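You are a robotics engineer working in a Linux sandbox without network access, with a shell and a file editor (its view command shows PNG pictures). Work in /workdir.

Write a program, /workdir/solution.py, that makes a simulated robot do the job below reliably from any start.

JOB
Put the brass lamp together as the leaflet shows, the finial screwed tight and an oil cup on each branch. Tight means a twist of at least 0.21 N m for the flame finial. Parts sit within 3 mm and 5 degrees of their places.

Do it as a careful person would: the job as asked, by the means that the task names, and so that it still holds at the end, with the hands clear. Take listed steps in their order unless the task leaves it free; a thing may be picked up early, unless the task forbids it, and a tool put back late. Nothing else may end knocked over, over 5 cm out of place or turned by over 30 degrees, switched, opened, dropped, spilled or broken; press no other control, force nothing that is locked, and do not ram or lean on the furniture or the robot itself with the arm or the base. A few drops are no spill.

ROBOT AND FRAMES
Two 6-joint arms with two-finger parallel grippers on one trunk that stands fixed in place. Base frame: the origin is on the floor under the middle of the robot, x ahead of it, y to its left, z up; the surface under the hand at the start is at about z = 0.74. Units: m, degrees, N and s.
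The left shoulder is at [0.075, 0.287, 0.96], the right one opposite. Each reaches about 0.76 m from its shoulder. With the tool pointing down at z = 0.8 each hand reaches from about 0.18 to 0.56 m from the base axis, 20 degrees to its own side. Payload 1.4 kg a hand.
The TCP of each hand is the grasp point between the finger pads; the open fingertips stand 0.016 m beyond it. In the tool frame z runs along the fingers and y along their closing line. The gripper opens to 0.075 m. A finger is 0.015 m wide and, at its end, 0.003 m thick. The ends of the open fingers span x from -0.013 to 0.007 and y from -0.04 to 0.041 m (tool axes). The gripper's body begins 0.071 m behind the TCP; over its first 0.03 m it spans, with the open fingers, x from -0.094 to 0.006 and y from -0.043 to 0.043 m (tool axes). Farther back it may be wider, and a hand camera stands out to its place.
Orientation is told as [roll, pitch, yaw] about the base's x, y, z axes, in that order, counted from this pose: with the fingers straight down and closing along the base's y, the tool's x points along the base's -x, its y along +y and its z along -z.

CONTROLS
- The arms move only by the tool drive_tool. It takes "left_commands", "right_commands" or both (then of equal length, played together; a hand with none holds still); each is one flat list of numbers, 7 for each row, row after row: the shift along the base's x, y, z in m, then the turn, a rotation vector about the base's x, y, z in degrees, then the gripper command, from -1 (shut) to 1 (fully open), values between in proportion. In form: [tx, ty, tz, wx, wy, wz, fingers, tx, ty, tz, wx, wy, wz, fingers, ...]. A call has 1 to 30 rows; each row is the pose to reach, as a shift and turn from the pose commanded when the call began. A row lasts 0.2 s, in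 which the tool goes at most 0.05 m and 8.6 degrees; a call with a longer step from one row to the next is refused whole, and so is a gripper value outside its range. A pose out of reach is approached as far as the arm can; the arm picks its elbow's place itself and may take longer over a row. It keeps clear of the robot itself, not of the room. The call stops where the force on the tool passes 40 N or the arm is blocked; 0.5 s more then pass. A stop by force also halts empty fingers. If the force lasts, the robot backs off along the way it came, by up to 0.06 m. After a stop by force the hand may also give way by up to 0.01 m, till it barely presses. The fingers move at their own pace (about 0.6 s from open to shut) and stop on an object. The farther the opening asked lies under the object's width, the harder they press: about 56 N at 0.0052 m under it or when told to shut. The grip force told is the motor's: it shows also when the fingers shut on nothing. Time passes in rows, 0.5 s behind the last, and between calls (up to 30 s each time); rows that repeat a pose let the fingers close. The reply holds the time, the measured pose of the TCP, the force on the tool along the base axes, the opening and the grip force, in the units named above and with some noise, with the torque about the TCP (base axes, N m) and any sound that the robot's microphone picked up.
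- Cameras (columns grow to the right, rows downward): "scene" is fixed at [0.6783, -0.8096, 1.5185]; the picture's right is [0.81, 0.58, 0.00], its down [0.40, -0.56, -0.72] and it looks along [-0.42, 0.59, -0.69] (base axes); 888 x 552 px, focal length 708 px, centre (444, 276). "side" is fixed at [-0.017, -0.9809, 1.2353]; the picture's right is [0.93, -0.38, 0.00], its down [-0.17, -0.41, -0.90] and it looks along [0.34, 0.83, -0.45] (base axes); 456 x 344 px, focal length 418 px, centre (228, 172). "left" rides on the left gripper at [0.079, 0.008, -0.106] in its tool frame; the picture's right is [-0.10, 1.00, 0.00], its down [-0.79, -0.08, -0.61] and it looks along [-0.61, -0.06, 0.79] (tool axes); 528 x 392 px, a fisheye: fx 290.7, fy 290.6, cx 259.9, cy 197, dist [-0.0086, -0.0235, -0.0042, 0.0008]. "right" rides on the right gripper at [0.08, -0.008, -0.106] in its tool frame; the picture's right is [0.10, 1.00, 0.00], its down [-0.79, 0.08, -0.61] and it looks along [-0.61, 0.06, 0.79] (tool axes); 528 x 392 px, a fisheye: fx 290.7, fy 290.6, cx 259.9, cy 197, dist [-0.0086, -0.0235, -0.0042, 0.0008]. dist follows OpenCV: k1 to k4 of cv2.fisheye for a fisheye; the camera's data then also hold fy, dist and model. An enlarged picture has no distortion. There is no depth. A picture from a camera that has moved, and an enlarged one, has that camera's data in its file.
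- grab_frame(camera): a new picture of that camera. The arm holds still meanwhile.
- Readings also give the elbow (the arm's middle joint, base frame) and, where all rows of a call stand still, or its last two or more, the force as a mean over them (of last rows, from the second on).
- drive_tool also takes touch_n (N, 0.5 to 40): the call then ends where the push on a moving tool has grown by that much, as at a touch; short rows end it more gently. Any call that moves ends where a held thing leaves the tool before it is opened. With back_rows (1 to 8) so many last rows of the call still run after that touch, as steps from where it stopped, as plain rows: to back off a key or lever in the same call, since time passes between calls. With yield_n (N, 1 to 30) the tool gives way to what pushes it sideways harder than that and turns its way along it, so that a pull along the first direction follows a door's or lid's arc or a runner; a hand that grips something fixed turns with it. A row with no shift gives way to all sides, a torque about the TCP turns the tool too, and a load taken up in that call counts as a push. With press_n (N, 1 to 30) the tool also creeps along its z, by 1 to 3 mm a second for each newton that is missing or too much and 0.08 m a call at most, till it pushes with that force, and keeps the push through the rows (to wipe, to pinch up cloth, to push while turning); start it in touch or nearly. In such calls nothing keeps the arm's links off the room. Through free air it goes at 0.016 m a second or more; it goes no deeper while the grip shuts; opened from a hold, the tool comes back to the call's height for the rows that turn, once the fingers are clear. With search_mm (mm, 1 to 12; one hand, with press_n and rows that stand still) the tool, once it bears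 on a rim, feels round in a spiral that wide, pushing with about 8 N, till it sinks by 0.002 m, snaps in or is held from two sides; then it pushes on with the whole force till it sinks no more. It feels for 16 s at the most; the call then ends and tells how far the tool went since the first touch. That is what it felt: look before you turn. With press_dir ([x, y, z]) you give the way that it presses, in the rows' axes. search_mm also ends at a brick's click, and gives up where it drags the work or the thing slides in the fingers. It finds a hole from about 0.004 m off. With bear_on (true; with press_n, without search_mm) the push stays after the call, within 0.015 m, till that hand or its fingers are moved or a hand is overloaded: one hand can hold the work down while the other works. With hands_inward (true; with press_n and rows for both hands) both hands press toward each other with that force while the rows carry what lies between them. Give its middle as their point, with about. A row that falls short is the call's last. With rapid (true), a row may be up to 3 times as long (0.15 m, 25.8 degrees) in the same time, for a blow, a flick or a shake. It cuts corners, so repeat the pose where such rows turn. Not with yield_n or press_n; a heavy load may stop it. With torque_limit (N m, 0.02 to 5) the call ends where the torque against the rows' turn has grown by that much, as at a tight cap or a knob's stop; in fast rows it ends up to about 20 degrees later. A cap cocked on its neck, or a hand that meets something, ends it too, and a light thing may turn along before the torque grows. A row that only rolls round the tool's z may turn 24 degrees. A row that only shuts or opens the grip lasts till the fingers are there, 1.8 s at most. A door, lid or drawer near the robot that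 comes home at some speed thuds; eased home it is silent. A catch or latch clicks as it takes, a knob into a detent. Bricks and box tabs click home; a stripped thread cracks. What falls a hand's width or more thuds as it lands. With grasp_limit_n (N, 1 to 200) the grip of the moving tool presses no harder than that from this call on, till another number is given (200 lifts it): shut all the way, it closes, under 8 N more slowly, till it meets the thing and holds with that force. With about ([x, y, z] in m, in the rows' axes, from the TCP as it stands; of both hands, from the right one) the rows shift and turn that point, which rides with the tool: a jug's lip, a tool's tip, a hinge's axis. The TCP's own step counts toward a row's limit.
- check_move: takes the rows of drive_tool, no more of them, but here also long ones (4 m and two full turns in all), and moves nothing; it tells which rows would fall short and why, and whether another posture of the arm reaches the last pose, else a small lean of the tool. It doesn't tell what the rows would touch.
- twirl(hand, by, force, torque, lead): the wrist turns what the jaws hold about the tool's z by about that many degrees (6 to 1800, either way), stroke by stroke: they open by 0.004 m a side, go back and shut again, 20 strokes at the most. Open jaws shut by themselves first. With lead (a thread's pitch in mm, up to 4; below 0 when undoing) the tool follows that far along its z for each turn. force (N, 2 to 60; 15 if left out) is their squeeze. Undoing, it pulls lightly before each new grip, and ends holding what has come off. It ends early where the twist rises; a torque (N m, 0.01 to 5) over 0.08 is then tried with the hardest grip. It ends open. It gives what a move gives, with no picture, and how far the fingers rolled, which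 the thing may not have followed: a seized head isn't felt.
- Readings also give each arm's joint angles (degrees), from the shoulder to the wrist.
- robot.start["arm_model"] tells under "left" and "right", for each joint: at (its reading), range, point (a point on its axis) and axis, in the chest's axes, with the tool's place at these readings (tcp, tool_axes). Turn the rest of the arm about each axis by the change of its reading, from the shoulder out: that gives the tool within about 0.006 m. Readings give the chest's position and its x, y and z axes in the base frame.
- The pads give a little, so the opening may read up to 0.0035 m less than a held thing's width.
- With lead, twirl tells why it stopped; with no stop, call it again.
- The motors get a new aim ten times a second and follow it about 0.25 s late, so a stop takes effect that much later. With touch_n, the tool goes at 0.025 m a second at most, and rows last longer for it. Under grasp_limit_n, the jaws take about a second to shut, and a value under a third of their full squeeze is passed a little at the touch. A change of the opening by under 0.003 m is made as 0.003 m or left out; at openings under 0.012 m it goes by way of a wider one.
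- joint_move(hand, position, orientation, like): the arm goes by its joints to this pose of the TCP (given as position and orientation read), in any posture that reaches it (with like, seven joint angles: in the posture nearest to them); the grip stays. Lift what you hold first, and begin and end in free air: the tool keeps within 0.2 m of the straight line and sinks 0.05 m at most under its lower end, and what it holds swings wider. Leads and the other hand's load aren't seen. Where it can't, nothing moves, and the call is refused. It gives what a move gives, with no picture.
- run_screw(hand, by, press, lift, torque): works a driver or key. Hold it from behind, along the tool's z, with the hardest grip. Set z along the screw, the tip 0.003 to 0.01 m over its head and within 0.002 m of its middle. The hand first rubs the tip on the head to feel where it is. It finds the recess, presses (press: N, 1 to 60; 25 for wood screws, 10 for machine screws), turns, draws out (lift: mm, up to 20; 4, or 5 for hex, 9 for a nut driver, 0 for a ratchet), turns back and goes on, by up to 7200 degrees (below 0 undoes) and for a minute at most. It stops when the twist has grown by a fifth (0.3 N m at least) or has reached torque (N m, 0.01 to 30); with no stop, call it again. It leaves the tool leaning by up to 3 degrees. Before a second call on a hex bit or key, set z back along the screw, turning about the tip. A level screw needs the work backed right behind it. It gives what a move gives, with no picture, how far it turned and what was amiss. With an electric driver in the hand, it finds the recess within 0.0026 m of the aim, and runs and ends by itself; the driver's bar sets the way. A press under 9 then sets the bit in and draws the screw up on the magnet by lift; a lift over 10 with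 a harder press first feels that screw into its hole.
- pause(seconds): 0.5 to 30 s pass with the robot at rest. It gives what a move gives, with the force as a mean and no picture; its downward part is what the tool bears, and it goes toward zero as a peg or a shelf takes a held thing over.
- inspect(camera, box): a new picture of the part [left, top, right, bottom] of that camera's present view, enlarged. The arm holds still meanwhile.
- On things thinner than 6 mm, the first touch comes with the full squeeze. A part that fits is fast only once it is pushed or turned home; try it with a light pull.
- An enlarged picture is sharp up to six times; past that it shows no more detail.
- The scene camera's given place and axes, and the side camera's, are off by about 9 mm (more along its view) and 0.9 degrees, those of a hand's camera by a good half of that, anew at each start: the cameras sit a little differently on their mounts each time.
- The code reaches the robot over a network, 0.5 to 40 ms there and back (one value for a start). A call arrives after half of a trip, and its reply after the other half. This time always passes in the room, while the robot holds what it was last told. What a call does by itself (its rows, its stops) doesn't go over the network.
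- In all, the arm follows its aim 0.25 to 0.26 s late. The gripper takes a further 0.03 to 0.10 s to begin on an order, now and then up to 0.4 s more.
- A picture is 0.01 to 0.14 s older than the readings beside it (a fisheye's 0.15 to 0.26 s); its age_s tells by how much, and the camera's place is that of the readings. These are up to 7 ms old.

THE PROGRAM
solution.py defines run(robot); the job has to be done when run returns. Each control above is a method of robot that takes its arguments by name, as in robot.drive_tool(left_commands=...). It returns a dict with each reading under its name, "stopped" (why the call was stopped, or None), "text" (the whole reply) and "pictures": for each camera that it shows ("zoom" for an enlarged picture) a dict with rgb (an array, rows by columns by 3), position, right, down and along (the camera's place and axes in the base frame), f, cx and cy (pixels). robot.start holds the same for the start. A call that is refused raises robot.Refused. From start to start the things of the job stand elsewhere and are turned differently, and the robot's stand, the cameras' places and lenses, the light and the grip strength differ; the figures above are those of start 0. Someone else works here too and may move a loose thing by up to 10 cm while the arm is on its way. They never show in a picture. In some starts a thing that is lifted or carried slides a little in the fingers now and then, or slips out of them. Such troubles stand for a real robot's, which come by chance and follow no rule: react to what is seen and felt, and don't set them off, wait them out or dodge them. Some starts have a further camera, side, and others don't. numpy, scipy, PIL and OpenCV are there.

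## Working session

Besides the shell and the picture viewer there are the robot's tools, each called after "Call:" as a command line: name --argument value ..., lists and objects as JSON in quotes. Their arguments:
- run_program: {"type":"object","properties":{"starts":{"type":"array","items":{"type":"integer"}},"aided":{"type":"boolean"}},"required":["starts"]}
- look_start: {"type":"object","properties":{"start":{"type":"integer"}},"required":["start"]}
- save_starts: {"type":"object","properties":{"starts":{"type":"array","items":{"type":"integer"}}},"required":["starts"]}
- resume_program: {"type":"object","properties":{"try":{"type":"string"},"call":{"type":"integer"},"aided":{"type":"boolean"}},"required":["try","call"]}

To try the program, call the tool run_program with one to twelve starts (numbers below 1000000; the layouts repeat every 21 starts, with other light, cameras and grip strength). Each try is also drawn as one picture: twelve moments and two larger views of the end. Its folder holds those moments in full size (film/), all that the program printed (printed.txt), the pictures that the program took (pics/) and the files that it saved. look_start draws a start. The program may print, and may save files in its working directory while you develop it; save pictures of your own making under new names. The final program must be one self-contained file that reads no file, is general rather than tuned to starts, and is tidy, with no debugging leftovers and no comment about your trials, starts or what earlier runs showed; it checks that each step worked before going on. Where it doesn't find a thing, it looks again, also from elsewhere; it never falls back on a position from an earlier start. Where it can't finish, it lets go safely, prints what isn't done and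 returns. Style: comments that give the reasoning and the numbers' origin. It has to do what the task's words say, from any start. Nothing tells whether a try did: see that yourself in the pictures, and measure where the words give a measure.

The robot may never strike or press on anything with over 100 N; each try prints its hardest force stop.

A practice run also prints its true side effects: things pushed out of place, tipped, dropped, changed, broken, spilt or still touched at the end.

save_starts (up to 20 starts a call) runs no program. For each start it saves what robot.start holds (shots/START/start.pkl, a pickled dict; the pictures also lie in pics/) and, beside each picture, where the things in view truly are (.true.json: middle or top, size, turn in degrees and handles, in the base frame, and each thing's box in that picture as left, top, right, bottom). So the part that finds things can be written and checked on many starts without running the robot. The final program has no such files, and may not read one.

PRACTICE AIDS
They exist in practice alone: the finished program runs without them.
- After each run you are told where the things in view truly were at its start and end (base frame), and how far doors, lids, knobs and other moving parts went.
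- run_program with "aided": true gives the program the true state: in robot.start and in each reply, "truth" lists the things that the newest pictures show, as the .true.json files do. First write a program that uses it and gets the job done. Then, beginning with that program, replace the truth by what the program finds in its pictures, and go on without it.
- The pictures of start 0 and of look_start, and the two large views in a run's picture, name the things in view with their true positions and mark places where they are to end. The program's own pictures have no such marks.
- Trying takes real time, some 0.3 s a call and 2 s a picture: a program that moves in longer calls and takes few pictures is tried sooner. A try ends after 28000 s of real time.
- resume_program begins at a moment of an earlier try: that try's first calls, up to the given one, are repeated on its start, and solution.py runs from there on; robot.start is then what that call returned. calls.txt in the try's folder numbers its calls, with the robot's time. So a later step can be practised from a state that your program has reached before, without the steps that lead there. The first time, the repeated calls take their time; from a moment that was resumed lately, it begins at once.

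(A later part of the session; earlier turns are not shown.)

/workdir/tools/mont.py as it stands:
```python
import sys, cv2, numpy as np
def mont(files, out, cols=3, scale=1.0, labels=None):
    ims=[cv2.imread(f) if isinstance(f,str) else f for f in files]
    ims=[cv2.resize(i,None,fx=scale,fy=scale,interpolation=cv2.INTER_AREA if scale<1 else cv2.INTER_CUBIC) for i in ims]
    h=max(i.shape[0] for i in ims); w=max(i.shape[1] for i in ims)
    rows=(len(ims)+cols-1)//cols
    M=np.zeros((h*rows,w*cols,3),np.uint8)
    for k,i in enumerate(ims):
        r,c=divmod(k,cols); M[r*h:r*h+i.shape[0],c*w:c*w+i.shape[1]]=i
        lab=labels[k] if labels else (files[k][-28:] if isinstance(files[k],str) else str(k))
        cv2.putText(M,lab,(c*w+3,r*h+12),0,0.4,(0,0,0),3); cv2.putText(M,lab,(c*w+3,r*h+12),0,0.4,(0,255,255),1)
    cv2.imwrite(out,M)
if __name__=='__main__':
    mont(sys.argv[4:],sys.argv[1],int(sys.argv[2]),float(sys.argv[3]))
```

```bash
cd /workdir/src; cat plan.py moves.py
```

```text
from grips import *


# --- Choosing arm, grip and seat -----------------------------------------------------------------------------

ORDER = ['dish', 'stout', 'ring', 'slim', *['branch'] * 4, 'bowl', 'bead', 'finial', *['cup'] * 4]     # the leaflet's
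ROD = 0.219         # height of the rod's tip
# Height at which each part sits on the rod: the foot's neck, then the parts' own heights added up.
LEVELS = {'dish': 0.0405, 'stout': 0.0605, 'ring': 0.1005, 'slim': 0.1185, 'bowl': 0.1685, 'bead': 0.1945,
          'finial': 0.2085}
STACK = ['foot', *LEVELS]
PEGS = {'branch': 0.016, 'cup': 0.009}      # length of a branch's tenon, and of its pin


def cheapest(bound, surcharge, limit=np.inf):
    """The least bound + surcharge and its place, the slow surcharge being worked out only where it may matter."""
    best, order = (limit, None), np.argsort(bound, axis=None)
    for start in range(0, min(order.size, 2400), 40):
        batch = order[start:start + 40]
        batch = batch[bound.flat[batch] < best[0] - 0.05]
        if not len(batch):
            break
        total = bound.flat[batch] + surcharge(*np.unravel_index(batch, bound.shape))
        if total.min() < best[0]:
            best = total.min(), np.unravel_index(batch[total.argmin()], bound.shape)
    return best


class Spots:
    """Poses on the table, to take a thing from or to put it down at."""

    def __init__(self, poses, extra=0.0):
        self.poses, self.extra, self.ignore = poses, extra, ()

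    def bound(self, arm, T, pad):
        cost = strain(arm, T)
        near = np.isfinite(cost)
        centres, radii = hand_balls(T[near], 0.04)
        low = (centres[..., 2] - radii - 0.004 * (SHUT_BALLS[:, 2] < -0.03)).min(-1) - TABLE
        cost[near] += strain(arm, standoff(T[near], 0.04)) / 2 + np.where(low > 0.0008, 0, np.inf)
        return cost + self.extra

    def surcharge(self, space, T, pad, width):
        q = space.arm.reach(np.array([T, standoff(T, 0.02)]))[0]
        return crowding(space.clearance(q, opened(width), floor=0.005).min(0), 0.003)


class Seats:
    """Poses on the lamp that a part may go to, straight down from depth above; each on its holder."""

    def __init__(self, kind, holders, places, ignore=()):
        self.kind, self.holders, self.places, self.ignore = kind, holders, np.array(places), ignore
        self.depth = PEGS[kind] if kind in PEGS else ROD - LEVELS[kind]

    @property
    def poses(self):
        return np.array([holder.T for holder in self.holders]) @ self.places

    def rest(self, holder, place):
        """How a part comes to rest at a place, and the doubt of that. A branch droops by its tenon's play."""
        droop = turn([0, 1, 0], 3.0 * (self.kind == 'branch'))
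        yaw = 0 if self.kind in ROUND else 1.5 if self.kind == 'branch' else 4
        return holder.T @ place @ pose(droop), doubt([0.0005, 0.0005, 0.0015], [1, 1, yaw])

    def swing(self, T, pad):
        """Degrees by which the hand has to swing down round its pinch, lest the rod's tip meet the palm.

        The palm begins 0.056 m behind the pinch; from 66 degrees on, the rod passes in front of it."""
        over = TABLE + ROD + 0.006 - (T[..., 2, 3] + (T[..., 2, :3] * pad).sum(-1))
        need = np.minimum(np.degrees(np.arccos(0.056 / np.maximum(over, 0.056))), 66)
        return np.maximum(need - np.degrees(np.arctan2(-T[..., 2, 0], -T[..., 2, 2])), 0) * (need > 0) * (self.kind in LEVELS)

    def bound(self, arm, T, pad):
        swing = self.swing(T, pad)
        top, low = shifted(T, (self.depth + 0.02) * UP), strain(arm, swung(T, pad, swing))
        # A part that is let go on the rod before it is down slides the rest of the way: possible, but rough.
        low = np.where(swing > 0, np.minimum(low, 3) + np.maximum(swing - 16, 0) / 20, low)
        return (strain(arm, top) + low) * 0.7

    def surcharge(self, space, T, pad, width):
        top, low = shifted(T, self.depth * UP), swung(T, pad, self.swing(T, pad))
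        gap = space.clearance(space.arm.reach(np.array([top, low]))[0], opened(width, 0.003))
        slides = self.swing(T, pad) > 0
        return crowding(gap[0], 0.001) + np.minimum(crowding(gap[1], 0.001), np.where(slides, 2, np.inf))


def swung(T, pad, degrees):
    """The tool swung round the pinch, its camera's side going down."""
    R = turn([0, -1, 0], degrees)
    return T @ pose(R, pad - (R @ pad[..., None])[..., 0])


class Way:
    """The cheapest way to bring a thing from a pose on the table to one of the goal's poses."""

    def __init__(self, bench, thing, goal, start=None, limit=np.inf):
        self.cost, self.arm = limit, None
        grips, table = Grips.of(thing.kind), Spots(thing.T if start is None else start)
        for arm in bench.arms:
            picks = table.poses @ grips.T
            first = grips.cost + table.bound(arm, picks, None) + thing.failed(arm, grips.T)
            usable = np.flatnonzero(np.isfinite(first))
            T, pads, widths = goal.poses @ grips.T[usable, None], grips.pad[usable], grips.width[usable]
            bound = first[usable, None] + goal.bound(arm, T, pads[:, None])
            space, crowd = Space(bench, arm, [thing, *goal.ignore], other=False), np.full(len(usable), np.nan)

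            def surcharge(i, j):
                new = np.unique(i[np.isnan(crowd[i])])
                crowd[new] = table.surcharge(space, picks[usable[new]], None, widths[new])
                total, free = crowd[i], np.isfinite(crowd[i])
                total[free] += goal.surcharge(space, T[i, j][free], pads[i][free], widths[i][free])
                return total

            cost, place = cheapest(bound, surcharge, self.cost)
            if place:
                self.cost, self.arm, self.grip, self.seat = cost, arm, usable[place[0]], place[1]


def best_seat(bench, arm, goal):
    """The goal's cheapest pose for what the arm holds, as it truly sits in the fingers."""
    T, space = goal.poses @ inv(arm.held.frame.local), Space(bench, arm, other=False)
    place = cheapest(goal.bound(arm, T, arm.pad), lambda j: goal.surcharge(space, T[j], arm.pad, arm.width))[1]
    if not place:
        raise Trouble(f'the {arm.held.kind} cannot be placed as it is held')
    return place[0]
from plan import *


# --- Looking -------------------------------------------------------------------------------------------------

def park(bench, arm):
    """Take the arm high up and out to its own side."""
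    s = -MIRROR[arm.side]
    home = pose(tilted(35 * s, 25), [0.29, 0.47 * s, 1.02])
    if norm(difference(arm.T, home)[:3]) > 0.03:
        travel(bench, arm, home)


def glance(bench, camera, thing):
    """Measure a thing in an enlarged picture: true if it is there, false if not, None if it is out of sight."""
    reach = 3 * np.sqrt(np.trace(bench.belief.spread(thing.frame, bench.cameras[camera], thing.centre)[:3, :3]))
    return bench.measure(bench.snap(camera, thing.centre, thing.shape.radius + 0.008 + reach), thing)


def face(bench, arm, at, subjects, worker=None, poses=()):
    """Put the hand where its camera sees the subjects (things, with the shapes to look for) round a point.

    Beside a working arm it looks across that arm's own view, as things will be at the first of the poses
    which that arm is to take, and keeps clear of all of them."""
    azimuth, dip, distance = (a.ravel() for a in np.meshgrid(np.arange(-180, 180, 12), (5, 20, 35, 50, 65),
                                                             (0.22, 0.27, 0.33, 0.42)))
    # The point is put 14 degrees off the fingers' direction: well above the fingertips in the picture.
    R, sight = tilted(azimuth, 76 - dip), tilted(azimuth, 90 - dip)[..., 2]
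    T = pose(R, at - sight * distance[:, None] - R @ arm.camera.local[:3, 3])
    bound, space = strain(arm, T) + 5 * distance + np.abs(dip - 28) / 60, Space(bench, arm)
    if worker:
        centres, radii = worker.balls(worker.reach(np.array([worker.T, *poses]))[0])
        space.other = np.vstack(centres), np.tile(radii, len(centres))
        now, worker.T = worker.T, poses[0]
        bound += 2 * (unit(sight * [1, 1, 0]) @ unit((at - worker.camera.T[:3, 3]) * [1, 1, 0])) ** 2
    targets = [(shape, thing.T, None, bench.screen(arm.camera, thing, arms=[worker] * bool(worker))) for thing, shape in subjects]
    if worker:
        worker.T = now

    def surcharge(batch):
        cost = np.where(space.clearance(arm.reach(T[batch])[0], arm.width) > 0.022, 0, np.inf)
        for k in np.flatnonzero(cost == 0):
            for target in targets:
                trace = Trace(arm.lens, T[batch[k]] @ arm.camera.local, *target)
                cost[k] += 2.5 * (1 - trace.draw() * trace.share) ** 2
        return cost

    for _ in range(3):
        place = cheapest(bound, surcharge)[1]
        if place is None:
            break
        log('face', arm.side, azimuth[place], dip[place], distance[place])  # DEV
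        try:
            return travel(bench, arm, T[place])
        except Trouble:
            bound += 3 * (norm(T[:, :3, 3] - T[place][:3, 3]) < 0.08)


def whole(*things):
    return [(thing, thing.shape) for thing in things]


def compare(bench, subjects, cameras):
    """Measure things in the same pictures, where the errors of cameras and arms cancel.

    Gives, for each camera and thing, whether it was found (1), missed (-1) or out of sight (0)."""
    middles = np.array([apply(thing.T, shape.centre) for thing, shape in subjects])
    at = middles.mean(0)
    radius = max(norm(middle - at) + shape.radius for middle, (_, shape) in zip(middles, subjects))
    found = []
    for camera in cameras:
        view = bench.snap(camera, at, radius + 0.003)
        found.append([{True: 1, False: -1, None: 0}[bench.measure(view, *subject)] for subject in subjects])
    return np.array(found)


# --- Taking a part and putting it down -----------------------------------------------------------------------

SLIDING = doubt(0.0005, 1)      # how far a part commonly creeps in the fingers on its way


def close_on(arm, thing, G, pad):
    """Shut the fingers on a thing, which they centre between them."""
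    arm.grip(0.0, 200)
    off = apply(inv(arm.T), apply(thing.T @ G, pad))[1]
    thing.frame.put(shifted(thing.T, -off * arm.T[:3, 1]), doubt([0.0015, 0.0006, 0.0015], [2, 4, 2], arm.T[:3, :3]), arm)
    arm.held, arm.pad, arm.span = thing, pad, max(arm.width, 0.001)


def take(bench, arm, thing, k):
    """Take the thing off the table with its grip number k, and measure how it sits in the fingers."""
    grips = Grips.of(thing.kind)
    G, width, pad = grips.T[k], grips.width[k], grips.pad[k]
    thing.failures.append((arm, G))
    park(bench, bench.other(arm))
    arm.grip(opened(width))
    travel(bench, arm, standoff(thing.T @ G, 0.05))
    for by, within in ((0.012, 0.003), (0.0, 0.001)):
        thing.frame.loosen(resting(0.0005, 0 if thing.kind in ROUND else 0.5))
        if not glance(bench, arm.side, thing):
            thing.lost = True
            raise Trouble(f'the {thing.kind} is not where it was')
        arm.settle(standoff(thing.T @ G, by), within, 3)
    log('before close', difference(arm.T, thing.T @ G) * 1000)  # DEV
    if norm(difference(arm.T, thing.T @ G)[:3]) > 0.005:
        raise Trouble(f'the fingers do not get round the {thing.kind}')
    DEV.width = width  # DEV
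    close_on(arm, thing, G, pad)
    log('closed', arm.width * 1000, width * 1000)  # DEV
    if not 0.45 * width - 0.002 < arm.width < width + 0.006:
        thing.frame.put(thing.T, resting(0.004, 5))
        thing.lost = True
        let_go(bench, arm)
        raise Trouble(f'the fingers missed the {thing.kind}')
    arm.follow([shifted(arm.T, 0.012 * UP), standoff(shifted(arm.T, 0.012 * UP), 0.04)], 0.01)
    if not glance(bench, arm.side, thing):
        raise Trouble(f'the {thing.kind} is not in the fingers as it should be')
    log('in hand', arm.width * 1000, difference(thing.frame.local, inv(G)) * [1e3, 1e3, 1e3, 57, 57, 57])  # DEV


def let_go(bench, arm, spare=SPARE):
    """Open the fingers as far as there is room, and draw them away."""
    space = Space(bench, arm)
    widths = opened(arm.width, np.linspace(spare, 0.003, 4))
    gap = space.clearance(np.tile(arm.q, (4, 1)), widths, floor=0.005)
    arm.held = None
    arm.relax()
    arm.grip(widths[np.argmax(np.minimum(gap, 0.002))])
    withdraw(bench, arm)


def put_down(bench, arm, spots):
    """Set the held thing down at the best of the spots."""
    thing, spot = arm.held, spots.poses[best_seat(bench, arm, spots)]
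    log('put down', thing.kind, spot[:3, 3] * 100, heading(spot[:3, 0]), spot[2, :3])  # DEV
    park(bench, bench.other(arm))
    travel(bench, arm, standoff(spot @ inv(thing.frame.local), 0.045))
    thing.frame.loosen(SLIDING)
    glance(bench, arm.side, thing)
    arm.follow([shifted(spot, 0.012 * UP) @ inv(thing.frame.local)])
    # The table is felt: the arm's height is known to a few millimetres only.
    for height in (0.004, -0.001, -0.006, -0.01):
        arm.follow([shifted(spot, height * UP) @ inv(thing.frame.local)], 0.003, free=False)
        log('   down', height * 1000, difference(thing.T, spot) * 1000, arm.force)  # DEV
        if thing.T[2, 3] - spot[2, 3] > height + 0.0045:
            break
    thing.frame.put(shifted(spot, (thing.T - spot)[:3, 3] * [1, 1, 0]), resting(0.003, 0 if thing.kind in ROUND else 4) + TEETER * (thing.kind in LYING))
    let_go(bench, arm)
    thing.lost = not glance(bench, arm.side, thing)


def rake(bench, thing):
    """Draw a part nearer that no grip can reach. With the camera turned to the side the hand can lie lower,
    and the tip of the shut fingers then gets 0.06 m farther than a pinch does."""
    skin, choices = thing.skin()[:, :2], []
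    tree = cKDTree(skin)
    for arm in bench.arms:
        out = unit((thing.centre - SHOULDER[arm.side]) * [1, 1, 0])
        tips = skin[::len(skin) // 60] + 0.016 * out[:2]
        tips = np.column_stack([tips, np.full(len(tips), TABLE + 0.004)])
        R = np.array([tilted(heading(out) + aside, tilt) @ turn(UP, roll)
                      for aside in (-15, 0, 15) for tilt in (35, 42, 48, 53, 57) for roll in (-90, -70, 70, 90)])
        T = pose(R, tips[:, None] - R @ [0, 0, 0.016])
        # Best is a tip that comes down beside the part, not on it, and pulls through its middle.
        wide = np.abs((tips - thing.centre) @ np.cross(UP, out)) / 0.015 + np.exp(-tree.query(tips[:, :2])[0] / 0.005) * 2
        space = Space(bench, arm, [thing], other=False)

        def surcharge(i, j):
            q = arm.reach(np.array([T[i, j], shifted(T[i, j], -0.05 * out)]))[0]
            return crowding(space.clearance(q, 0.0, floor=0.008).min(0), 0.003)

        cost, place = cheapest(wide[:, None] + strain(arm, T) / 2 + strain(arm, shifted(T, 0.035 * UP)) / 2, surcharge)
        if place:
            choices.append((cost, arm, T[place], out))
    if not choices:
        raise Trouble(f'the {thing.kind} is out of reach')
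    cost, arm, T, out = min(choices, key=lambda choice: choice[0])
    log('RAKE', thing.kind, cost, arm.side, T[:3, 3] * 100, T[2, :3])  # DEV
    park(bench, bench.other(arm))
    arm.grip(0.0)
    hold = inv(thing.T) @ T
    travel(bench, arm, shifted(T, 0.05 * UP - 0.02 * out))
    thing.lost = True
    if glance(bench, arm.side, thing):
        T = shifted(T, (thing.T @ hold - T)[:3, 3] * [1, 1, 0])
        arm.follow([shifted(T, 0.035 * UP)])
        arm.follow([shifted(T, -0.003 * UP)], 0.005, free=False)
        log('   raking', difference(arm.T, T) * 1000, arm.force)  # DEV
        arm.follow([shifted(T, -0.003 * UP - 0.055 * out)], 0.005, free=False)
        log('   raked', difference(arm.T, T) * 1000, arm.force)  # DEV
        arm.follow([shifted(arm.T, 0.04 * UP)], 0.008, free=False)
        thing.frame.put(shifted(thing.T, -0.04 * out), resting(0.015, 30))


# --- Fitting a part ------------------------------------------------------------------------------------------

class Fitting:
    """A held part on its way down to its seat."""

    def __init__(self, bench, arm, seats):
        j = best_seat(bench, arm, seats)
        self.bench, self.arm, self.thing, self.seats = bench, arm, arm.held, seats
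        self.holder, self.place, self.depth = seats.holders[j], seats.places[j], seats.depth
        self.kind, self.aside = self.thing.kind, np.zeros(3)
        self.below = self.holder if self.kind in PEGS else bench.fitted(STACK[STACK.index(self.kind) - 1])[0]
        self.subjects = [(self.holder, self.holder.shape if self.kind in PEGS else SHAPE['tip']), *whole(self.thing)]
        if self.kind == 'finial':   # little of the rod shows over the bead
            self.subjects.insert(0, *whole(self.below))

    def hand(self, height):
        """The tool's pose with the part so high above its seat."""
        return shifted(self.holder.T @ shifted(self.place, height * UP) @ inv(self.thing.frame.local), self.aside)

    def off(self):
        return difference(self.thing.T, self.holder.T @ self.place)

    def look(self):
        arm, bench = self.arm, self.bench
        found = compare(bench, self.subjects, [arm.side, bench.other(arm).side])
        if min(found[:, :-1].max(1).min(), found[:, -1].min()) < 1:
            found = np.vstack([found, compare(bench, self.subjects, bench.fixed)])
        if min(found[:, :-1].max(), found[:, -1].max()) < 1:
            raise Trouble(f'the {self.kind} and its seat are not both to be seen')
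        log('off', self.off() * [1e3, 1e3, 1e3, 57, 57, 57], 'sd', np.sqrt(np.diag(self.bench.belief.spread(self.thing.frame, self.holder.frame, self.thing.T[:3, 3]))) * [1e4, 1e4, 1e4, 570, 570, 570])  # DEV

    def approach(self):
        bench, arm, low = self.bench, self.arm, self.hand(self.depth * (self.kind == 'finial'))
        travel(bench, arm, self.hand(self.depth + 0.02))
        mouth = apply(self.holder.T @ self.place, [0, 0, self.depth * (self.kind != 'branch')])
        face(bench, bench.other(arm), mouth, self.subjects, arm,
             [self.hand(self.depth + 0.003), swung(low, arm.pad, self.seats.swing(low, arm.pad))])
        self.thing.frame.loosen(SLIDING)
        self.look()

    def line_up(self):
        """Hold the part 3 mm over the mouth, till fresh pictures show it there. Each move of the arm
        scatters by about 0.6 mm, so it is no use asking for much less."""
        self.aside = np.zeros(3)
        for _ in range(4):
            self.arm.settle(self.hand(self.depth + 0.003), 0.001)
            self.thing.frame.loosen(SLIDING / 9)
            self.look()
            if norm(self.off()[:2]) < 0.0012 and self.off()[2] < self.depth + 0.005:
                break

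    def sink(self, height, stir=0.0):
        """Aim the part at a height above its seat, rubbing it round a circle of radius stir on the way."""
        round_trip = shifted(self.hand(height), circle(stir, 0, 10)[[*range(10), 0]]) if stir else []
        self.arm.follow([*round_trip, self.hand(height)], 0.01 if stir else 0.002, free=False)
        log('   sink', height * 1000, stir * 1000, self.off() * [1e3, 1e3, 1e3, 57, 57, 57], self.arm.force)  # DEV

    def work_down(self, height, stirs=(0.002, 0.0035, 0.0035)):
        """Take the part down to that height, feeling for the way where it catches; false if it stays caught.

        It is never aimed more than 7 mm under where it is, so the soft arm presses with 3 or 4 N at most."""
        left = list(stirs)
        while self.off()[2] > height + 0.0015:
            before = self.off()[2]
            aim = max(before - 0.007, height - 0.003)
            self.sink(aim)
            while self.off()[2] > max(before - 0.003, height + 0.0015):
                if not left:
                    return False
                self.sink(aim, left.pop(0))
        return True

    def enter(self):
        """Get the part well on its way: on the rod, past the step where the thread ends, 14 mm down. The
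        finial drops 3.5 mm before it meets the thread, and there it stands by itself."""
        way_in = {'branch': 0.008, 'cup': 0.006, 'finial': 0.003}.get(self.kind, 0.02)
        for _ in range(4):
            self.line_up()
            if self.work_down(max(self.depth - way_in, 0.001)):
                if self.kind != 'finial':
                    return
                self.thing.frame.loosen(SLIDING)
                self.look()
                if self.off()[2] < self.depth - 0.0015 and norm(self.off()[:2]) < 0.002:
                    return
            self.sink(self.depth + 0.006)
            self.thing.frame.loosen(9 * SLIDING)
        raise Trouble(f'the {self.kind} does not go on')

    def lower(self):
        """Let a part down the rod as far as the hand can go. Before the rod's tip meets the palm, the hand
        swings down round its pinch, in a grip so light that the part stays upright."""
        arm, space = self.arm, Space(self.bench, self.arm)
        swing, done = self.seats.swing(self.hand(0), arm.pad), 0.0

        def go(height, degrees):
            T = swung(self.hand(height), arm.pad, degrees)
            q, room = arm.reach(T)
            if room < 1 or space.clearance(q, arm.width) < 0.001:
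                return False
            arm.follow([T], 0.008, free=False)
            error = difference(arm.T, T)
            log('   lowered', height * 1000, degrees, error * 1000, arm.force)  # DEV
            self.aside += 0.6 * error[:3] * [1, 1, 0]   # where the rod pushes the hand, it gives way
            return error[2] < 0.007 and norm(error[3:]) < 0.05

        for height in np.linspace(self.off()[2], -0.001, int(self.off()[2] / 0.018) + 2)[1:]:
            if swing > 3 and not done and self.seats.swing(self.hand(height - 0.005), arm.pad) > 0 and self.kind != 'ring':
                arm.grip(0.0, 14)
                done = swing
            if not go(height, done):
                break

    def press(self):
        """Push a branch or a cup home."""
        self.work_down(0.001)
        for beyond in (0.006, 0.014):
            self.sink(-beyond, 0.0015)
            if self.off()[2] < 0.0005:
                break

    def release(self):
        """Let go, and see whether the part sits on its seat."""
        thing, height = self.thing, (self.depth - 0.0035) * (self.kind == 'finial')
        thing.frame.put(*self.seats.rest(self.holder, shifted(self.place, height * UP)), self.holder.frame)
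        let_go(self.bench, self.arm)
        thing.fitted = seated(self.bench, thing, self.below, self.place)
        thing.lost = not thing.fitted

    def run(self):
        self.approach()
        self.enter()
        try:
            if self.kind != 'finial':
                self.press() if self.kind in PEGS else self.lower()
        except Trouble:     # what slips out of the fingers now is guided to its seat
            log('SLIPPED on the way down')  # DEV
        self.release()


def seated(bench, thing, below, place):
    """Whether the cameras see a part at its place, to within the 3 mm and 5 degrees of the task."""
    found = compare(bench, whole(below, thing), bench.cameras)[:, 1]
    if found.sum() < 1:
        face(bench, min(bench.arms, key=lambda arm: norm(SHOULDER[arm.side] - thing.centre)), thing.centre, whole(thing))
        found = np.r_[found, compare(bench, whole(below, thing), SIDES)[:, 1]]
    off = thing.frame.local[:3, 3] - place[:3, 3]
    log('seated', found, off * 1000, angle(thing.frame.local[:3, 2], UP))  # DEV
    return found.max() == 1 and found.sum() > -2 and norm(off) < 0.0025 + 0.0075 * (thing.kind == 'finial')
```

```bash
cd /workdir/src; cat turns.py job.py; cat ../tools/dry.py ../tools/dryall.sh ../tools/sim0.py
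```

```text
from moves import *


# --- Turning things round the rod ----------------------------------------------------------------------------

def wrapped(degrees, period=360):
    return (degrees + period / 2) % period - period / 2


def stretch(good):
    """First and last place of the longest unbroken run of true values."""
    ends = np.flatnonzero(np.diff(np.r_[0, good, 0])).reshape(-1, 2)
    return ends[np.argmax(ends[:, 1] - ends[:, 0])] - [0, 1] if len(ends) else (0, 0)


LEAD = 4.5      # degrees that the hand goes round before it meets the branch: 5 mm at that radius


def nudges(sign):
    """Tool poses, in a branch's axes, with the tips of the shut fingers 5 mm beside its lowest bend."""
    R = np.array([tilted(azimuth, tilt) @ turn(UP, roll) for azimuth in range(0, 360, 20)
                  for tilt in (8, 22, 35, 46, 55) for roll in (-80, -40, 0, 40, 80)])
    T, tree = pose(R, [0.047, -0.035 * sign, 0.0] - R @ [0, 0, 0.016]), cKDTree(SHAPE['branch'].skin())
    for _ in range(4):
        centres, radii = hand_balls(T, 0.0)
        T = shifted(T, np.outer((tree.query(centres, distance_upper_bound=0.04)[0] - radii).min(1) - 0.005, [0, sign, 0]))
    return T[np.abs(apply(T, [0, 0, 0.012])[:, 1] + 0.015 * sign) < 0.011]


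def best_stroke(bench, ring, left):
    """The best way to push a branch round by that many degrees, or by some of them: arm, branch, pose, degrees."""
    branches, G = bench.fitted('branch'), nudges(np.sign(left))
    steps = np.linspace(0, left + LEAD * np.sign(left), int(abs(left) / 8) + 3)
    orbit = np.array([about(ring.T[:3, 3], R) for R in turn(UP, steps)])
    T = orbit @ (np.array([branch.T for branch in branches])[:, None] @ G)[:, :, None]
    best = np.inf, None
    for arm in bench.arms:
        first = strain(arm, standoff(T[:, :, 0], 0.04)) / 2 + [branch.failed(arm, G) for branch in branches]
        worst = np.maximum.accumulate(strain(arm, T), -1) * 1.5
        # The branches go round with the hand, so they matter only at the start.
        usable, later = np.isfinite(first + worst[..., 1]), Space(bench, arm, branches, other=False)
        q = arm.reach(np.array([T[usable, 0], standoff(T[usable, 0], 0.015)]))[0]
        first[usable] += crowding(Space(bench, arm, other=False).clearance(q, 0.0).min(0), 0.003)
        bound = np.where(np.abs(steps) < 2 * LEAD, np.inf, first[..., None] + worst + np.abs(steps - steps[-1]) / 20)

        def surcharge(i, j, k):
            way = T[i[:, None], j[:, None], (k[:, None] * np.linspace(0, 1, 5)).astype(int)]
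            return crowding(later.clearance(arm.reach(way)[0], 0.0).min(1), 0.005)

        cost, place = cheapest(bound, surcharge, best[0])
        if place:
            best = cost, (arm, branches[place[0]], G[place[1]], steps[place[2]])
    if not best[1]:
        raise Trouble('no branch can be reached to turn the ring')
    return best[1]


def turn_ring(bench, degrees):
    """Turn the ring, which is loose on the rod till the finial is tight, by pushing a branch round."""
    ring = bench.fitted('ring')[0]
    goal = heading(ring.T[:3, 0]) + degrees
    for _ in range(5):
        left = wrapped(goal - heading(ring.T[:3, 0]))
        if abs(left) < 8:
            return
        arm, branch, G, by = best_stroke(bench, ring, left)
        log('FORK', left, by, arm.side, G[:3, 2], heading(branch.T[:3, 0]))  # DEV
        branch.failures.append((arm, G))
        park(bench, bench.other(arm))
        arm.grip(0.0)
        travel(bench, arm, standoff(branch.T @ G, 0.04))
        compare(bench, whole(ring, branch), [arm.side])
        arm.settle(branch.T @ G, 0.002, 2)
        steps = np.r_[np.linspace(0, by, int(abs(by) / 6) + 2)[1:], by - LEAD * np.sign(by)]
        arm.follow([about(ring.T[:3, 3], R) @ branch.T @ G for R in turn(UP, steps)], 0.006)
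        branch.failures.pop()
        ring.frame.local = ring.frame.local @ pose(turn(UP, steps[-1]))
        ring.frame.loosen(resting(0.0003, 4))
        for other in bench.fitted('branch'):
            other.frame.loosen(doubt(0.0003, 1.5))
        withdraw(bench, arm)
        if compare(bench, whole(ring, *bench.fitted('branch')), [arm.side, *bench.fixed]).max() < 1:
            raise Trouble('the ring is not to be seen after turning')
        log('   ring', wrapped(goal - heading(ring.T[:3, 0])))  # DEV


class Spanner:
    """The hand as a spanner for the finial.

    The rod's top is mostly too high and too far for the hand to stand over it and twirl, so the hand leans,
    takes the finial by its round base and swings round the rod, stroke by stroke."""
    OPEN, PAD, PINCH = 0.044, np.array([0, 0, 0.010]), 0.009     # the fingertips stay clear of the bead
    PITCH = 0.00125     # m a turn: an M8 thread
    # N m: twice what the task asks, as the reading is good to about 0.1. At 0.7 the whole lamp would turn.
    TIGHT = 0.42

    def __init__(self, bench):
        self.bench, choices = bench, []
        self.foot, self.bead, self.finial = (bench.fitted(kind)[0] for kind in ('foot', 'bead', 'finial'))
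        for arm in bench.arms:
            azimuths = heading(self.foot.T[:3, 3] - SHOULDER[arm.side]) + np.arange(90, -91, -5.0)
            space = Space(bench, arm, [self.finial, self.bead], other=False)
            for self.tilt in (30, 40, 50, 60, 70):
                T = self.hand(azimuths, LEVELS['finial'] + 0.004)
                cost = strain(arm, T)
                good = cost < 0.8
                good[good] = space.clearance(arm.reach(T[good])[0], self.OPEN) > 0.008
                first, last = stretch(good)
                spare = max(last - first - 24, 0) // 2
                arc = slice(first + spare, last - spare + 1)
                choices.append((cost[arc].mean() + self.tilt / 300 - len(azimuths[arc]) / 12, self.tilt, azimuths[arc], arm))
        _, self.tilt, arc, self.arm = min(choices, key=lambda choice: choice[0])
        if len(arc) < 8:
            raise Trouble('there is no room to turn the finial')
        self.stations, self.errors = np.linspace(arc[0], arc[-1], 5), np.zeros((5, 6))
        self.azimuth = self.door = arc[0]
        log('spanner', self.arm.side, self.tilt, self.stations)  # DEV

    def hand(self, azimuth, height=None):
        R, height = tilted(azimuth, self.tilt), height or self.finial.frame.local[2, 3]
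        return pose(R, apply(self.foot.T, [0, 0, height + self.PINCH]) - R @ self.PAD)

    def gap(self):
        return self.finial.T[2, 3] - self.bead.T[2, 3] - (LEVELS['finial'] - LEVELS['bead'])

    def look(self):
        return compare(self.bench, whole(self.bead, self.finial), [self.arm.side])[0, 1] == 1

    def rehearse(self):
        """Go once round the arc with open fingers, and note at each station how the arm's reading errs."""
        bench, arm = self.bench, self.arm
        park(bench, bench.other(arm))
        arm.grip(self.OPEN)
        ways = [Space(bench, arm).way_out(T, self.OPEN) for T in self.hand(self.stations)]
        door = np.argmax([min(room, 0.005) + 0.0001 * k for k, (_, room) in enumerate(ways)])
        at = self.door = self.stations[door]
        outer = ways[door][0]
        travel(bench, arm, outer)
        self.look()
        arm.follow([nudged(self.hand(at), 0.35 * difference(outer, self.hand(at)))])
        seen = self.look()
        for k in range(4, -1, -1):
            arm.follow(self.hand(np.linspace(at, self.stations[k], int(abs(at - self.stations[k]) / 8) + 2)))
            at = self.stations[k]
            seen += self.look()
            self.errors[k] = difference(arm.read, arm.T)
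        if not seen:
            self.finial.fitted, self.finial.lost = False, True
            raise Trouble('the finial is not on the rod')

    def swing(self, end, free):
        azimuths = np.linspace(self.azimuth, end, int(abs(end - self.azimuth) / 6) + 2)[1:]
        errors = np.array([np.interp(-azimuths, -self.stations, e) for e in self.errors.T]).T
        self.arm.steer(inverse(self.arm.side, np.array([*map(nudged, self.hand(azimuths), errors)]))[0], free)
        self.azimuth = end

    def follow_up(self, turned):
        """See how far the finial has gone with a stroke: all the way, or less where the fingers slid."""
        start, frame = self.finial.T, self.finial.frame
        for share in (1, 0.75, 0.5, 0.25, 0):
            T = pose(turn(UP, -share * turned + heading(start[:3, 0])), start[:3, 3] - UP * self.PITCH * share * turned / 360)
            frame.put(T, doubt([0.0003, 0.0003, 0.0005], [0.5, 0.5, 12]), self.foot.frame)
            if self.look():
                log('   stroke', turned, share, self.gap() * 1000, heading(self.finial.T[:3, 0]))  # DEV
                return
        frame.put(start, doubt([0.0003, 0.0003, 0.001], [0.5, 0.5, 45]), self.foot.frame)

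    def run(self):
        """Run the finial down in a light grip that would slide if it bound, and tighten it in short steps."""
        arm, first, last, idle = self.arm, self.stations[0], self.stations[-1], [0.0]
        self.rehearse()
        for _ in range(4500 // int(first - last)):
            start, near = first, self.gap() < 0.0016 or idle[-1] > np.median(idle) + 0.15
            if near:
                # The flame is wider than the base: begin where the fingers shut beside it, not on its edges.
                starts = np.arange(first, last + 20, -5)
                start = starts[np.argmax(np.abs(wrapped(starts - heading(self.finial.T[:3, 0]), 180)) < 40)]
                self.swing(start, True)
            DEV.width = 0.026  # DEV
            arm.grip(0.0, 200 if near else 12)
            if arm.width < 0.015:
                raise Trouble('the fingers missed the finial')
            twists = [0.0]
            for end in np.arange(start - 5, last - 1, -5) if near else [last]:
                self.swing(end, False)
                twists.append(arm.twist - np.clip(np.median(idle), 0, 0.15))
                if near: log('      twist', end, twists[-1], arm.force)  # DEV
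                tight = near and min(twists[-2:]) > self.TIGHT - 0.1 and np.mean(twists[-2:]) > self.TIGHT
                if tight:
                    break
            idle, turned = idle + [arm.twist] * (not near), start - self.azimuth
            arm.relax()
            arm.grip(self.OPEN)
            self.swing(self.door if tight else first, True)
            self.follow_up(turned)
            if tight:
                withdraw(self.bench, arm)
                if self.gap() > 0.0025:
                    raise Trouble('the finial binds before it is down')
                return
        raise Trouble('the finial does not get tight')
from turns import *
from finding import *


# --- The job -------------------------------------------------------------------------------------------------

YAWS = turn(UP, np.arange(0, 360, 15.0))
SOCKETS = pose(turn(UP, np.arange(0, 360, 90.0))) @ pose(p=[0.0185, 0, 0.018])
PIN = [0.06, 0, 0.0217]     # where a cup sits on its branch
FAIR = 2.6      # a way that costs more is so tight or so stretched that a detour is worth looking for


def seats_for(bench, kind):
    """The free places on the lamp for a part of this kind."""
    taken = bench.fitted(kind)
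    if kind == 'branch':
        places = [T for T in SOCKETS if all(norm(T[:2, 3] - other.frame.local[:2, 3]) > 0.01 for other in taken)]
        return Seats(kind, bench.fitted('ring') * len(places), places)
    if kind == 'cup':
        free = [branch for branch in bench.fitted('branch') if all(cup.frame.parent is not branch.frame for cup in taken)]
        return Seats(kind, [branch for branch in free for _ in YAWS], np.tile(pose(YAWS, PIN), (len(free), 1, 1)))
    return Seats(kind, bench.fitted('foot') * len(YAWS), pose(YAWS, [0, 0, LEVELS[kind]]))


def lamp_to_be(bench, kind):
    """Points of the lamp as it will stand when a part of this kind is due, its branches turned any way."""
    clouds = [np.zeros((0, 3))]
    for earlier in dict.fromkeys(ORDER[:ORDER.index(kind) + (kind in PEGS)]):
        places = pose(p=[0, 0, LEVELS.get(earlier, LEVELS['ring'])])
        if earlier in PEGS:
            places = places @ pose(YAWS) @ SOCKETS[0] @ pose(p=np.multiply(PIN, earlier == 'cup'))
        clouds.append(apply(bench.fitted('foot')[0].T @ places, SHAPE[earlier].skin()[::8]).reshape(-1, 3))
    return np.vstack(clouds)


@contextmanager
def supposing(bench, points=np.zeros((0, 3)), ring=0.0):
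    """Plan as if these points were in the way, too, and the ring were turned by so many degrees."""
    frame = bench.fitted('ring')[0].frame if ring else bench.fitted('foot')[0].frame
    before = bench.clutter, frame.local
    bench.clutter, frame.local = np.vstack([bench.clutter, points]), frame.local @ pose(turn(UP, ring))
    try:
        yield
    finally:
        bench.clutter, frame.local = before


def free_spots(bench, thing):
    """A few free places on the table near the arms, each with the thing turned and laid in all ways."""
    foot = bench.fitted('foot')[0].T[:3, 3]
    places = np.array([(x, y, TABLE) for x in np.arange(0.26, 0.58, 0.015) for y in np.arange(-0.5, 0.5, 0.015)])
    others = np.vstack([bench.clutter] + [t.skin() for t in bench.things if t is not thing])
    room = cKDTree(others[:, :2]).query(places[:, :2])[0] - thing.shape.radius
    margin = -(places[:, :2] @ bench.ground[:, :2].T + bench.ground[:, 2]).max(1) - thing.shape.radius / 2
    far = norm((places[:, None] - np.array(list(SHOULDER.values())))[..., :2])
    cost = (np.exp(-room / 0.02) * 3 + np.exp(-margin / 0.01) + np.exp((0.15 - norm(places - foot)) / 0.02)
            + np.exp((far.min(1) - 0.52) / 0.04) + np.exp((0.27 - far.min(1)) / 0.03))
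    chosen = []
    for handy in (far.max(1) - 0.58, far[:, 0] - 0.5, far[:, 1] - 0.5, far.max(1) - 0.58):     # for both arms, or one
        chosen.append(places[np.argmin(cost + np.exp(handy / 0.03))])
        cost = cost + 3 * (norm(places - chosen[-1]) < 0.07)
    yaws = turn(UP, np.arange(0, 360, 30.0))
    poses = [laid(thing.kind, rest, yaws, place) for place in chosen for rest in RESTS[thing.kind][:PUT_WAYS.get(thing.kind, 1)]]
    return np.vstack(poses)


def shift_part(bench, thing, seats, direct=np.inf):
    """Move a part on the table to where it is better to take for the seats; false if nothing is gained."""
    spots = free_spots(bench, thing)
    onward = np.zeros(len(spots))
    if seats:
        alike = 12 if thing.kind in ROUND else 1
        onward = np.repeat([Way(bench, thing, seats, T, FAIR + 2).cost for T in spots[::alike]], alike)
    spots = Spots(spots, 2 * onward)
    way = Way(bench, thing, spots)
    log('RELAY', thing.kind, direct, onward.min(), way.cost, way.arm and (way.arm.side, onward[way.seat]))  # DEV
    if not way.arm or onward[way.seat] > direct - 0.8:
        return False
    take(bench, way.arm, thing, way.grip)
    put_down(bench, way.arm, spots)
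    thing.failures.pop()
    return True


def fetch(bench, thing):
    """Bring a part nearer if it would be hard to take once the lamp has grown."""
    for _ in range(6):
        try:
            find_all(bench)
            with supposing(bench, lamp_to_be(bench, thing.kind)):
                cost = Way(bench, thing, Spots(thing.T[None])).cost
            log('fetch', thing.kind, cost)  # DEV
            if cost < FAIR + 1:
                return
            if not shift_part(bench, thing, None):
                rake(bench, thing)
        except Trouble as trouble:
            log('TROUBLE', trouble)  # DEV
            recover(bench)


def ring_turns(bench):
    """Turns of the ring to think of, the smallest first. It is led by a branch, so it needs one."""
    return sorted(range(-160, 181, 20), key=abs) if 0 < len(bench.fitted('branch')) < 4 else [0]


def advance(bench, kind):
    """Take one step toward fitting a part of this kind: fit it, or make that possible."""
    seats, best = seats_for(bench, kind), (np.inf, None, None, 0)
    for degrees in ring_turns(bench):
        toll = 0.5 * bool(degrees) + abs(degrees) / 250
        with supposing(bench, ring=degrees):
            for thing in bench.loose(kind):
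                way = Way(bench, thing, seats, limit=best[0] - toll)
                best = (way.cost + toll, thing, way, degrees) if way.arm else best
        if best[0] < toll + 1.6:
            break
    cost, thing, way, degrees = best
    log('PLAN', kind, cost, way and (way.arm.side, way.grip, way.seat), degrees)  # DEV
    if way is None or way.cost > FAIR:
        anywhere = seats
        if len(ring_turns(bench)) > 1:
            anywhere = Seats(kind, bench.fitted('ring') * 12, pose(YAWS[::2]) @ SOCKETS[0], ignore=bench.fitted(kind))
        for other in sorted(bench.loose(kind), key=lambda t: t is not thing):
            if shift_part(bench, other, anywhere, way.cost if way else np.inf):
                return
    if way is None:
        return rake(bench, bench.loose(kind)[0])
    if degrees:
        return turn_ring(bench, degrees)
    take(bench, way.arm, thing, way.grip)
    try:
        fitting = Fitting(bench, way.arm, seats)
    except Trouble:     # it sits in the fingers otherwise than planned
        return put_down(bench, way.arm, Spots(free_spots(bench, thing)))
    fitting.run()


def aim_branches(bench):
    """Turn the ring so that all four pins are in reach, as it will not turn once the finial is tight."""
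    grips, costs = Grips.of('cup'), []
    plain = np.flatnonzero((grips.cost < 0.3) & (grips.T[:, 2, 2] < -0.65) & (grips.T[:, 2, 0] < 0.3))
    turns = range(-45, 45, 10)
    for degrees in (0, *turns):
        with supposing(bench, lamp_top(bench), degrees):
            spaces, worst = [Space(bench, arm, other=False) for arm in bench.arms], 0
            for branch in bench.fitted('branch'):
                seats, cost = Seats('cup', [branch] * 6, pose(YAWS[:6], PIN)), 9
                T, pads = seats.poses @ grips.T[plain, None], grips.pad[plain]
                for space in spaces:
                    cost = cheapest(seats.bound(space.arm, T, pads[:, None]),
                                    lambda i, j: seats.surcharge(space, T[i, j], pads[i], 0.047), cost)[0]
                worst = max(worst, cost)
        costs.append(worst + 0.4 * bool(degrees))
        if costs[0] < 0.8:
            break
    log('AIM', np.array(costs))  # DEV
    turn_ring(bench, (0, *turns)[np.argmin(costs)])


def lamp_top(bench):
    foot = bench.fitted('foot')[0].T
    return np.vstack([apply(foot @ pose(p=[0, 0, LEVELS[kind]]), SHAPE[kind].skin()) for kind in ('bowl', 'bead', 'finial')])


def recover(bench):
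    """After a mishap: put down what is held, note what has slipped, and get the hands into the open."""
    for arm in bench.arms:
        thing = arm.held
        try:
            arm.relax()
            if arm.holds():
                arm.follow([shifted(arm.T, 0.01 * UP)])
                put_down(bench, arm, Spots(free_spots(bench, thing)))
            elif thing:
                thing.frame.put(thing.T, doubt(0.01, 10))
                thing.lost, arm.held = True, None
            if Space(bench, arm).clearance(arm.q, arm.width) < 0.01:
                let_go(bench, arm, 0.004)
            park(bench, arm)
        except Trouble as trouble:
            log('TROUBLE in recovery', trouble)  # DEV


def persist(bench, done, step, tries=12):
    """Repeat a step, putting things right after each mishap, till its aim is reached."""
    for _ in range(tries):
        try:
            find_all(bench)
            if done():
                return
            step()
        except Trouble as trouble:
            log('TROUBLE', trouble)  # DEV
            recover(bench)
    if not done():
        raise Trouble('too many mishaps')


def assemble(bench):
    for thing in bench.things:
        if thing.kind in ORDER and not thing.fitted:
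            fetch(bench, thing)
    for n, kind in enumerate(ORDER):
        if len(bench.fitted(kind)) > ORDER[:n].count(kind): continue  # DEV
        DEV.save(bench)  # DEV
        if kind == 'bowl':
            aim_branches(bench)
        persist(bench, lambda: len(bench.fitted(kind)) > ORDER[:n].count(kind), lambda: advance(bench, kind))
        if kind == 'finial':
            DEV.save(bench)  # DEV
            Spanner(bench).run()
    for arm in bench.arms:
        park(bench, arm)
"""Kinematic dry run: perfect arms, no pictures."""
from sim0 import *
import warnings; warnings.simplefilter("ignore")
import job, exp, dev, moves, turns
from job import *
class Dry:
    Refused=RuntimeError
    def __init__(self,s):
        self.start=pickle.load(open(f'/workdir/shots/{s}/start.pkl','rb')); self.T={a:read_pose(self.start,a) for a in SIDES}; self.w={a:.075 for a in SIDES}; self.n=0
    def drive_tool(self,**kw):
        self.n+=1; DEV.calls+=1
        for a in SIDES:
            if a+'_commands' in kw:
                r=np.reshape(kw[a+'_commands'],(-1,7))[-1]; self.T[a]=nudged(self.T[a],np.r_[r[:3],np.radians(r[3:6])])
                self.w[a]=(r[6]+1)*.0375 if r[6]>-1 else DEV.width if 'grasp_limit_n' in kw else self.w[a]*(r[6]>-1 or DEV.b.arms[a=='right'].held is not None)
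        out={'stopped':None,'text':''}
        for a in SIDES:
            out.update({a+'_position':self.T[a][:3,3],a+'_orientation':Rotation.from_matrix(self.T[a][:3,:3]@DOWN).as_euler('xyz',degrees=True),a+'_grip_width':self.w[a],a+'_contact_force':[0,0,0],a+'_ft_torque':[0,0,0]})
        return out
Arm.FRICTION=np.zeros(6); Arm.BACKLASH=0
Bench.snap=lambda *a,**k:None
Bench.measure=lambda *a,**k:True
Spanner.run=lambda s:(s.rehearse(),withdraw(s.bench,s.arm))
DEV.save=lambda b:None
def found(b,t): t.lost=False
DEV.refresh=found
def dry(s):
    b=DEV.b=Bench(Dry(s))
    for t in truth(s):
        k,T=true_pose(t); b.things.append(Thing(b,k,T,doubt(.001,1))); b.things[-1].fitted=k=='foot'
    b.ground=ConvexHull([t.centre[:2] for t in b.things]).equations
    for a in b.arms: park(b,a)
    return b
def cheat(b,thing):
    s=seats_for(b,thing.kind); thing.frame.put(s.poses[0],doubt(.001,1),s.holders[0].frame); thing.fitted=True
    for a in b.arms: a.held=None
if __name__=='__main__':
    for s in map(int,sys.argv[1:]) if sys.argv[1:] else range(21):
        DEV.on=True; DEV.f=open('/workdir/v/dry%d.txt'%s,'w'); DEV.calls=0
        b=dry(s); t0=time.time(); end='ok'
        try: assemble(b)
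        except Trouble as e: end='FAILED %s'%e
        out=[]
        for l in open('/workdir/v/dry%d.txt'%s):
            w=l.split()[1:]
            if w[0]=='PLAN': out.append(w[1][:2]+w[2][:3]+('@'+w[-1] if w[-1]!='0' else ''))
            elif w[0]=='RELAY': out.append('R(%s %s)'%(w[1][:2],w[3][:3]))
            elif w[0] in('RAKE','FORK'): out.append(w[0].lower())
            elif w[0]=='TROUBLE': out.append('['+' '.join(w[1:6])+']')
        print(s,'%ds'%(time.time()-t0),b.robot.n,end,' '.join(out)[:420],flush=True)
#!/bin/bash
cd /workdir/tools; export OMP_NUM_THREADS=1 OPENBLAS_NUM_THREADS=1
echo ${@:-$(seq 0 20)} | xargs -n1 -P2 python3 dry.py > ../v/dall.txt 2>&1; sort -n ../v/dall.txt
import sys; sys.path[:0]=['/workdir/src','/workdir/tools']
from job import *
import pickle, json, time
from mont import mont
DEV.on=False
KEY={'lamp foot':'foot','drip dish':'dish','stout lamp stem':'stout','branch ring':'ring','slim lamp stem':'slim','star oil bowl':'bowl','lamp bead':'bead','lamp branch':'branch','small oil cup':'cup','flame finial':'finial'}
BOX={'foot':(0,0,.1095),'dish':(0,0,.01),'stout':(0,0,.02),'ring':(0,0,.009),'slim':(0,0,.025),'bowl':(0,0,.013),'bead':(0,0,.007),'branch':(.032,0,.0085),'cup':(0,0,.014),'finial':(0,0,.03)}
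def true_pose(t):
    k=KEY[t['name']]; R=turn(UP,t['yaw']+54*(k in('cup','bowl')))
    if k=='branch': R=R@(turn([1,0,0],90)@turn(UP,3.4)@turn([0,1,0],0)@turn(UP,-3.4) if t['tilt']>60 else turn([0,1,0],t['tilt']*(-1 if t['tilt']<10 else 1)))
    if k=='branch' and t['tilt']>60: R=R@turn(UP,3.4)
    if k=='finial': R=R@turn([1,0,0],t['tilt'])
    return k,pose(R,np.array(t['centre'])-R@BOX[k])
class Fake:
    def __init__(self,s): self.start=pickle.load(open(f'/workdir/shots/{s}/start.pkl','rb'))
def truth(s):
    seen={}
    for c in ('scene','side','left','right'):
        try:
            for t in json.load(open(f'/workdir/shots/{s}/pics/000_{c}.true.json'))['things']: seen[tuple(t['centre'])]=t
        except FileNotFoundError: pass
    return list(seen.values())
def fake(s):
    b=Bench(Fake(s))
    for t in truth(s):
        k,T=true_pose(t); b.things.append(Thing(b,k,T,doubt(.001,1))); b.things[-1].lost=False
    return b
```

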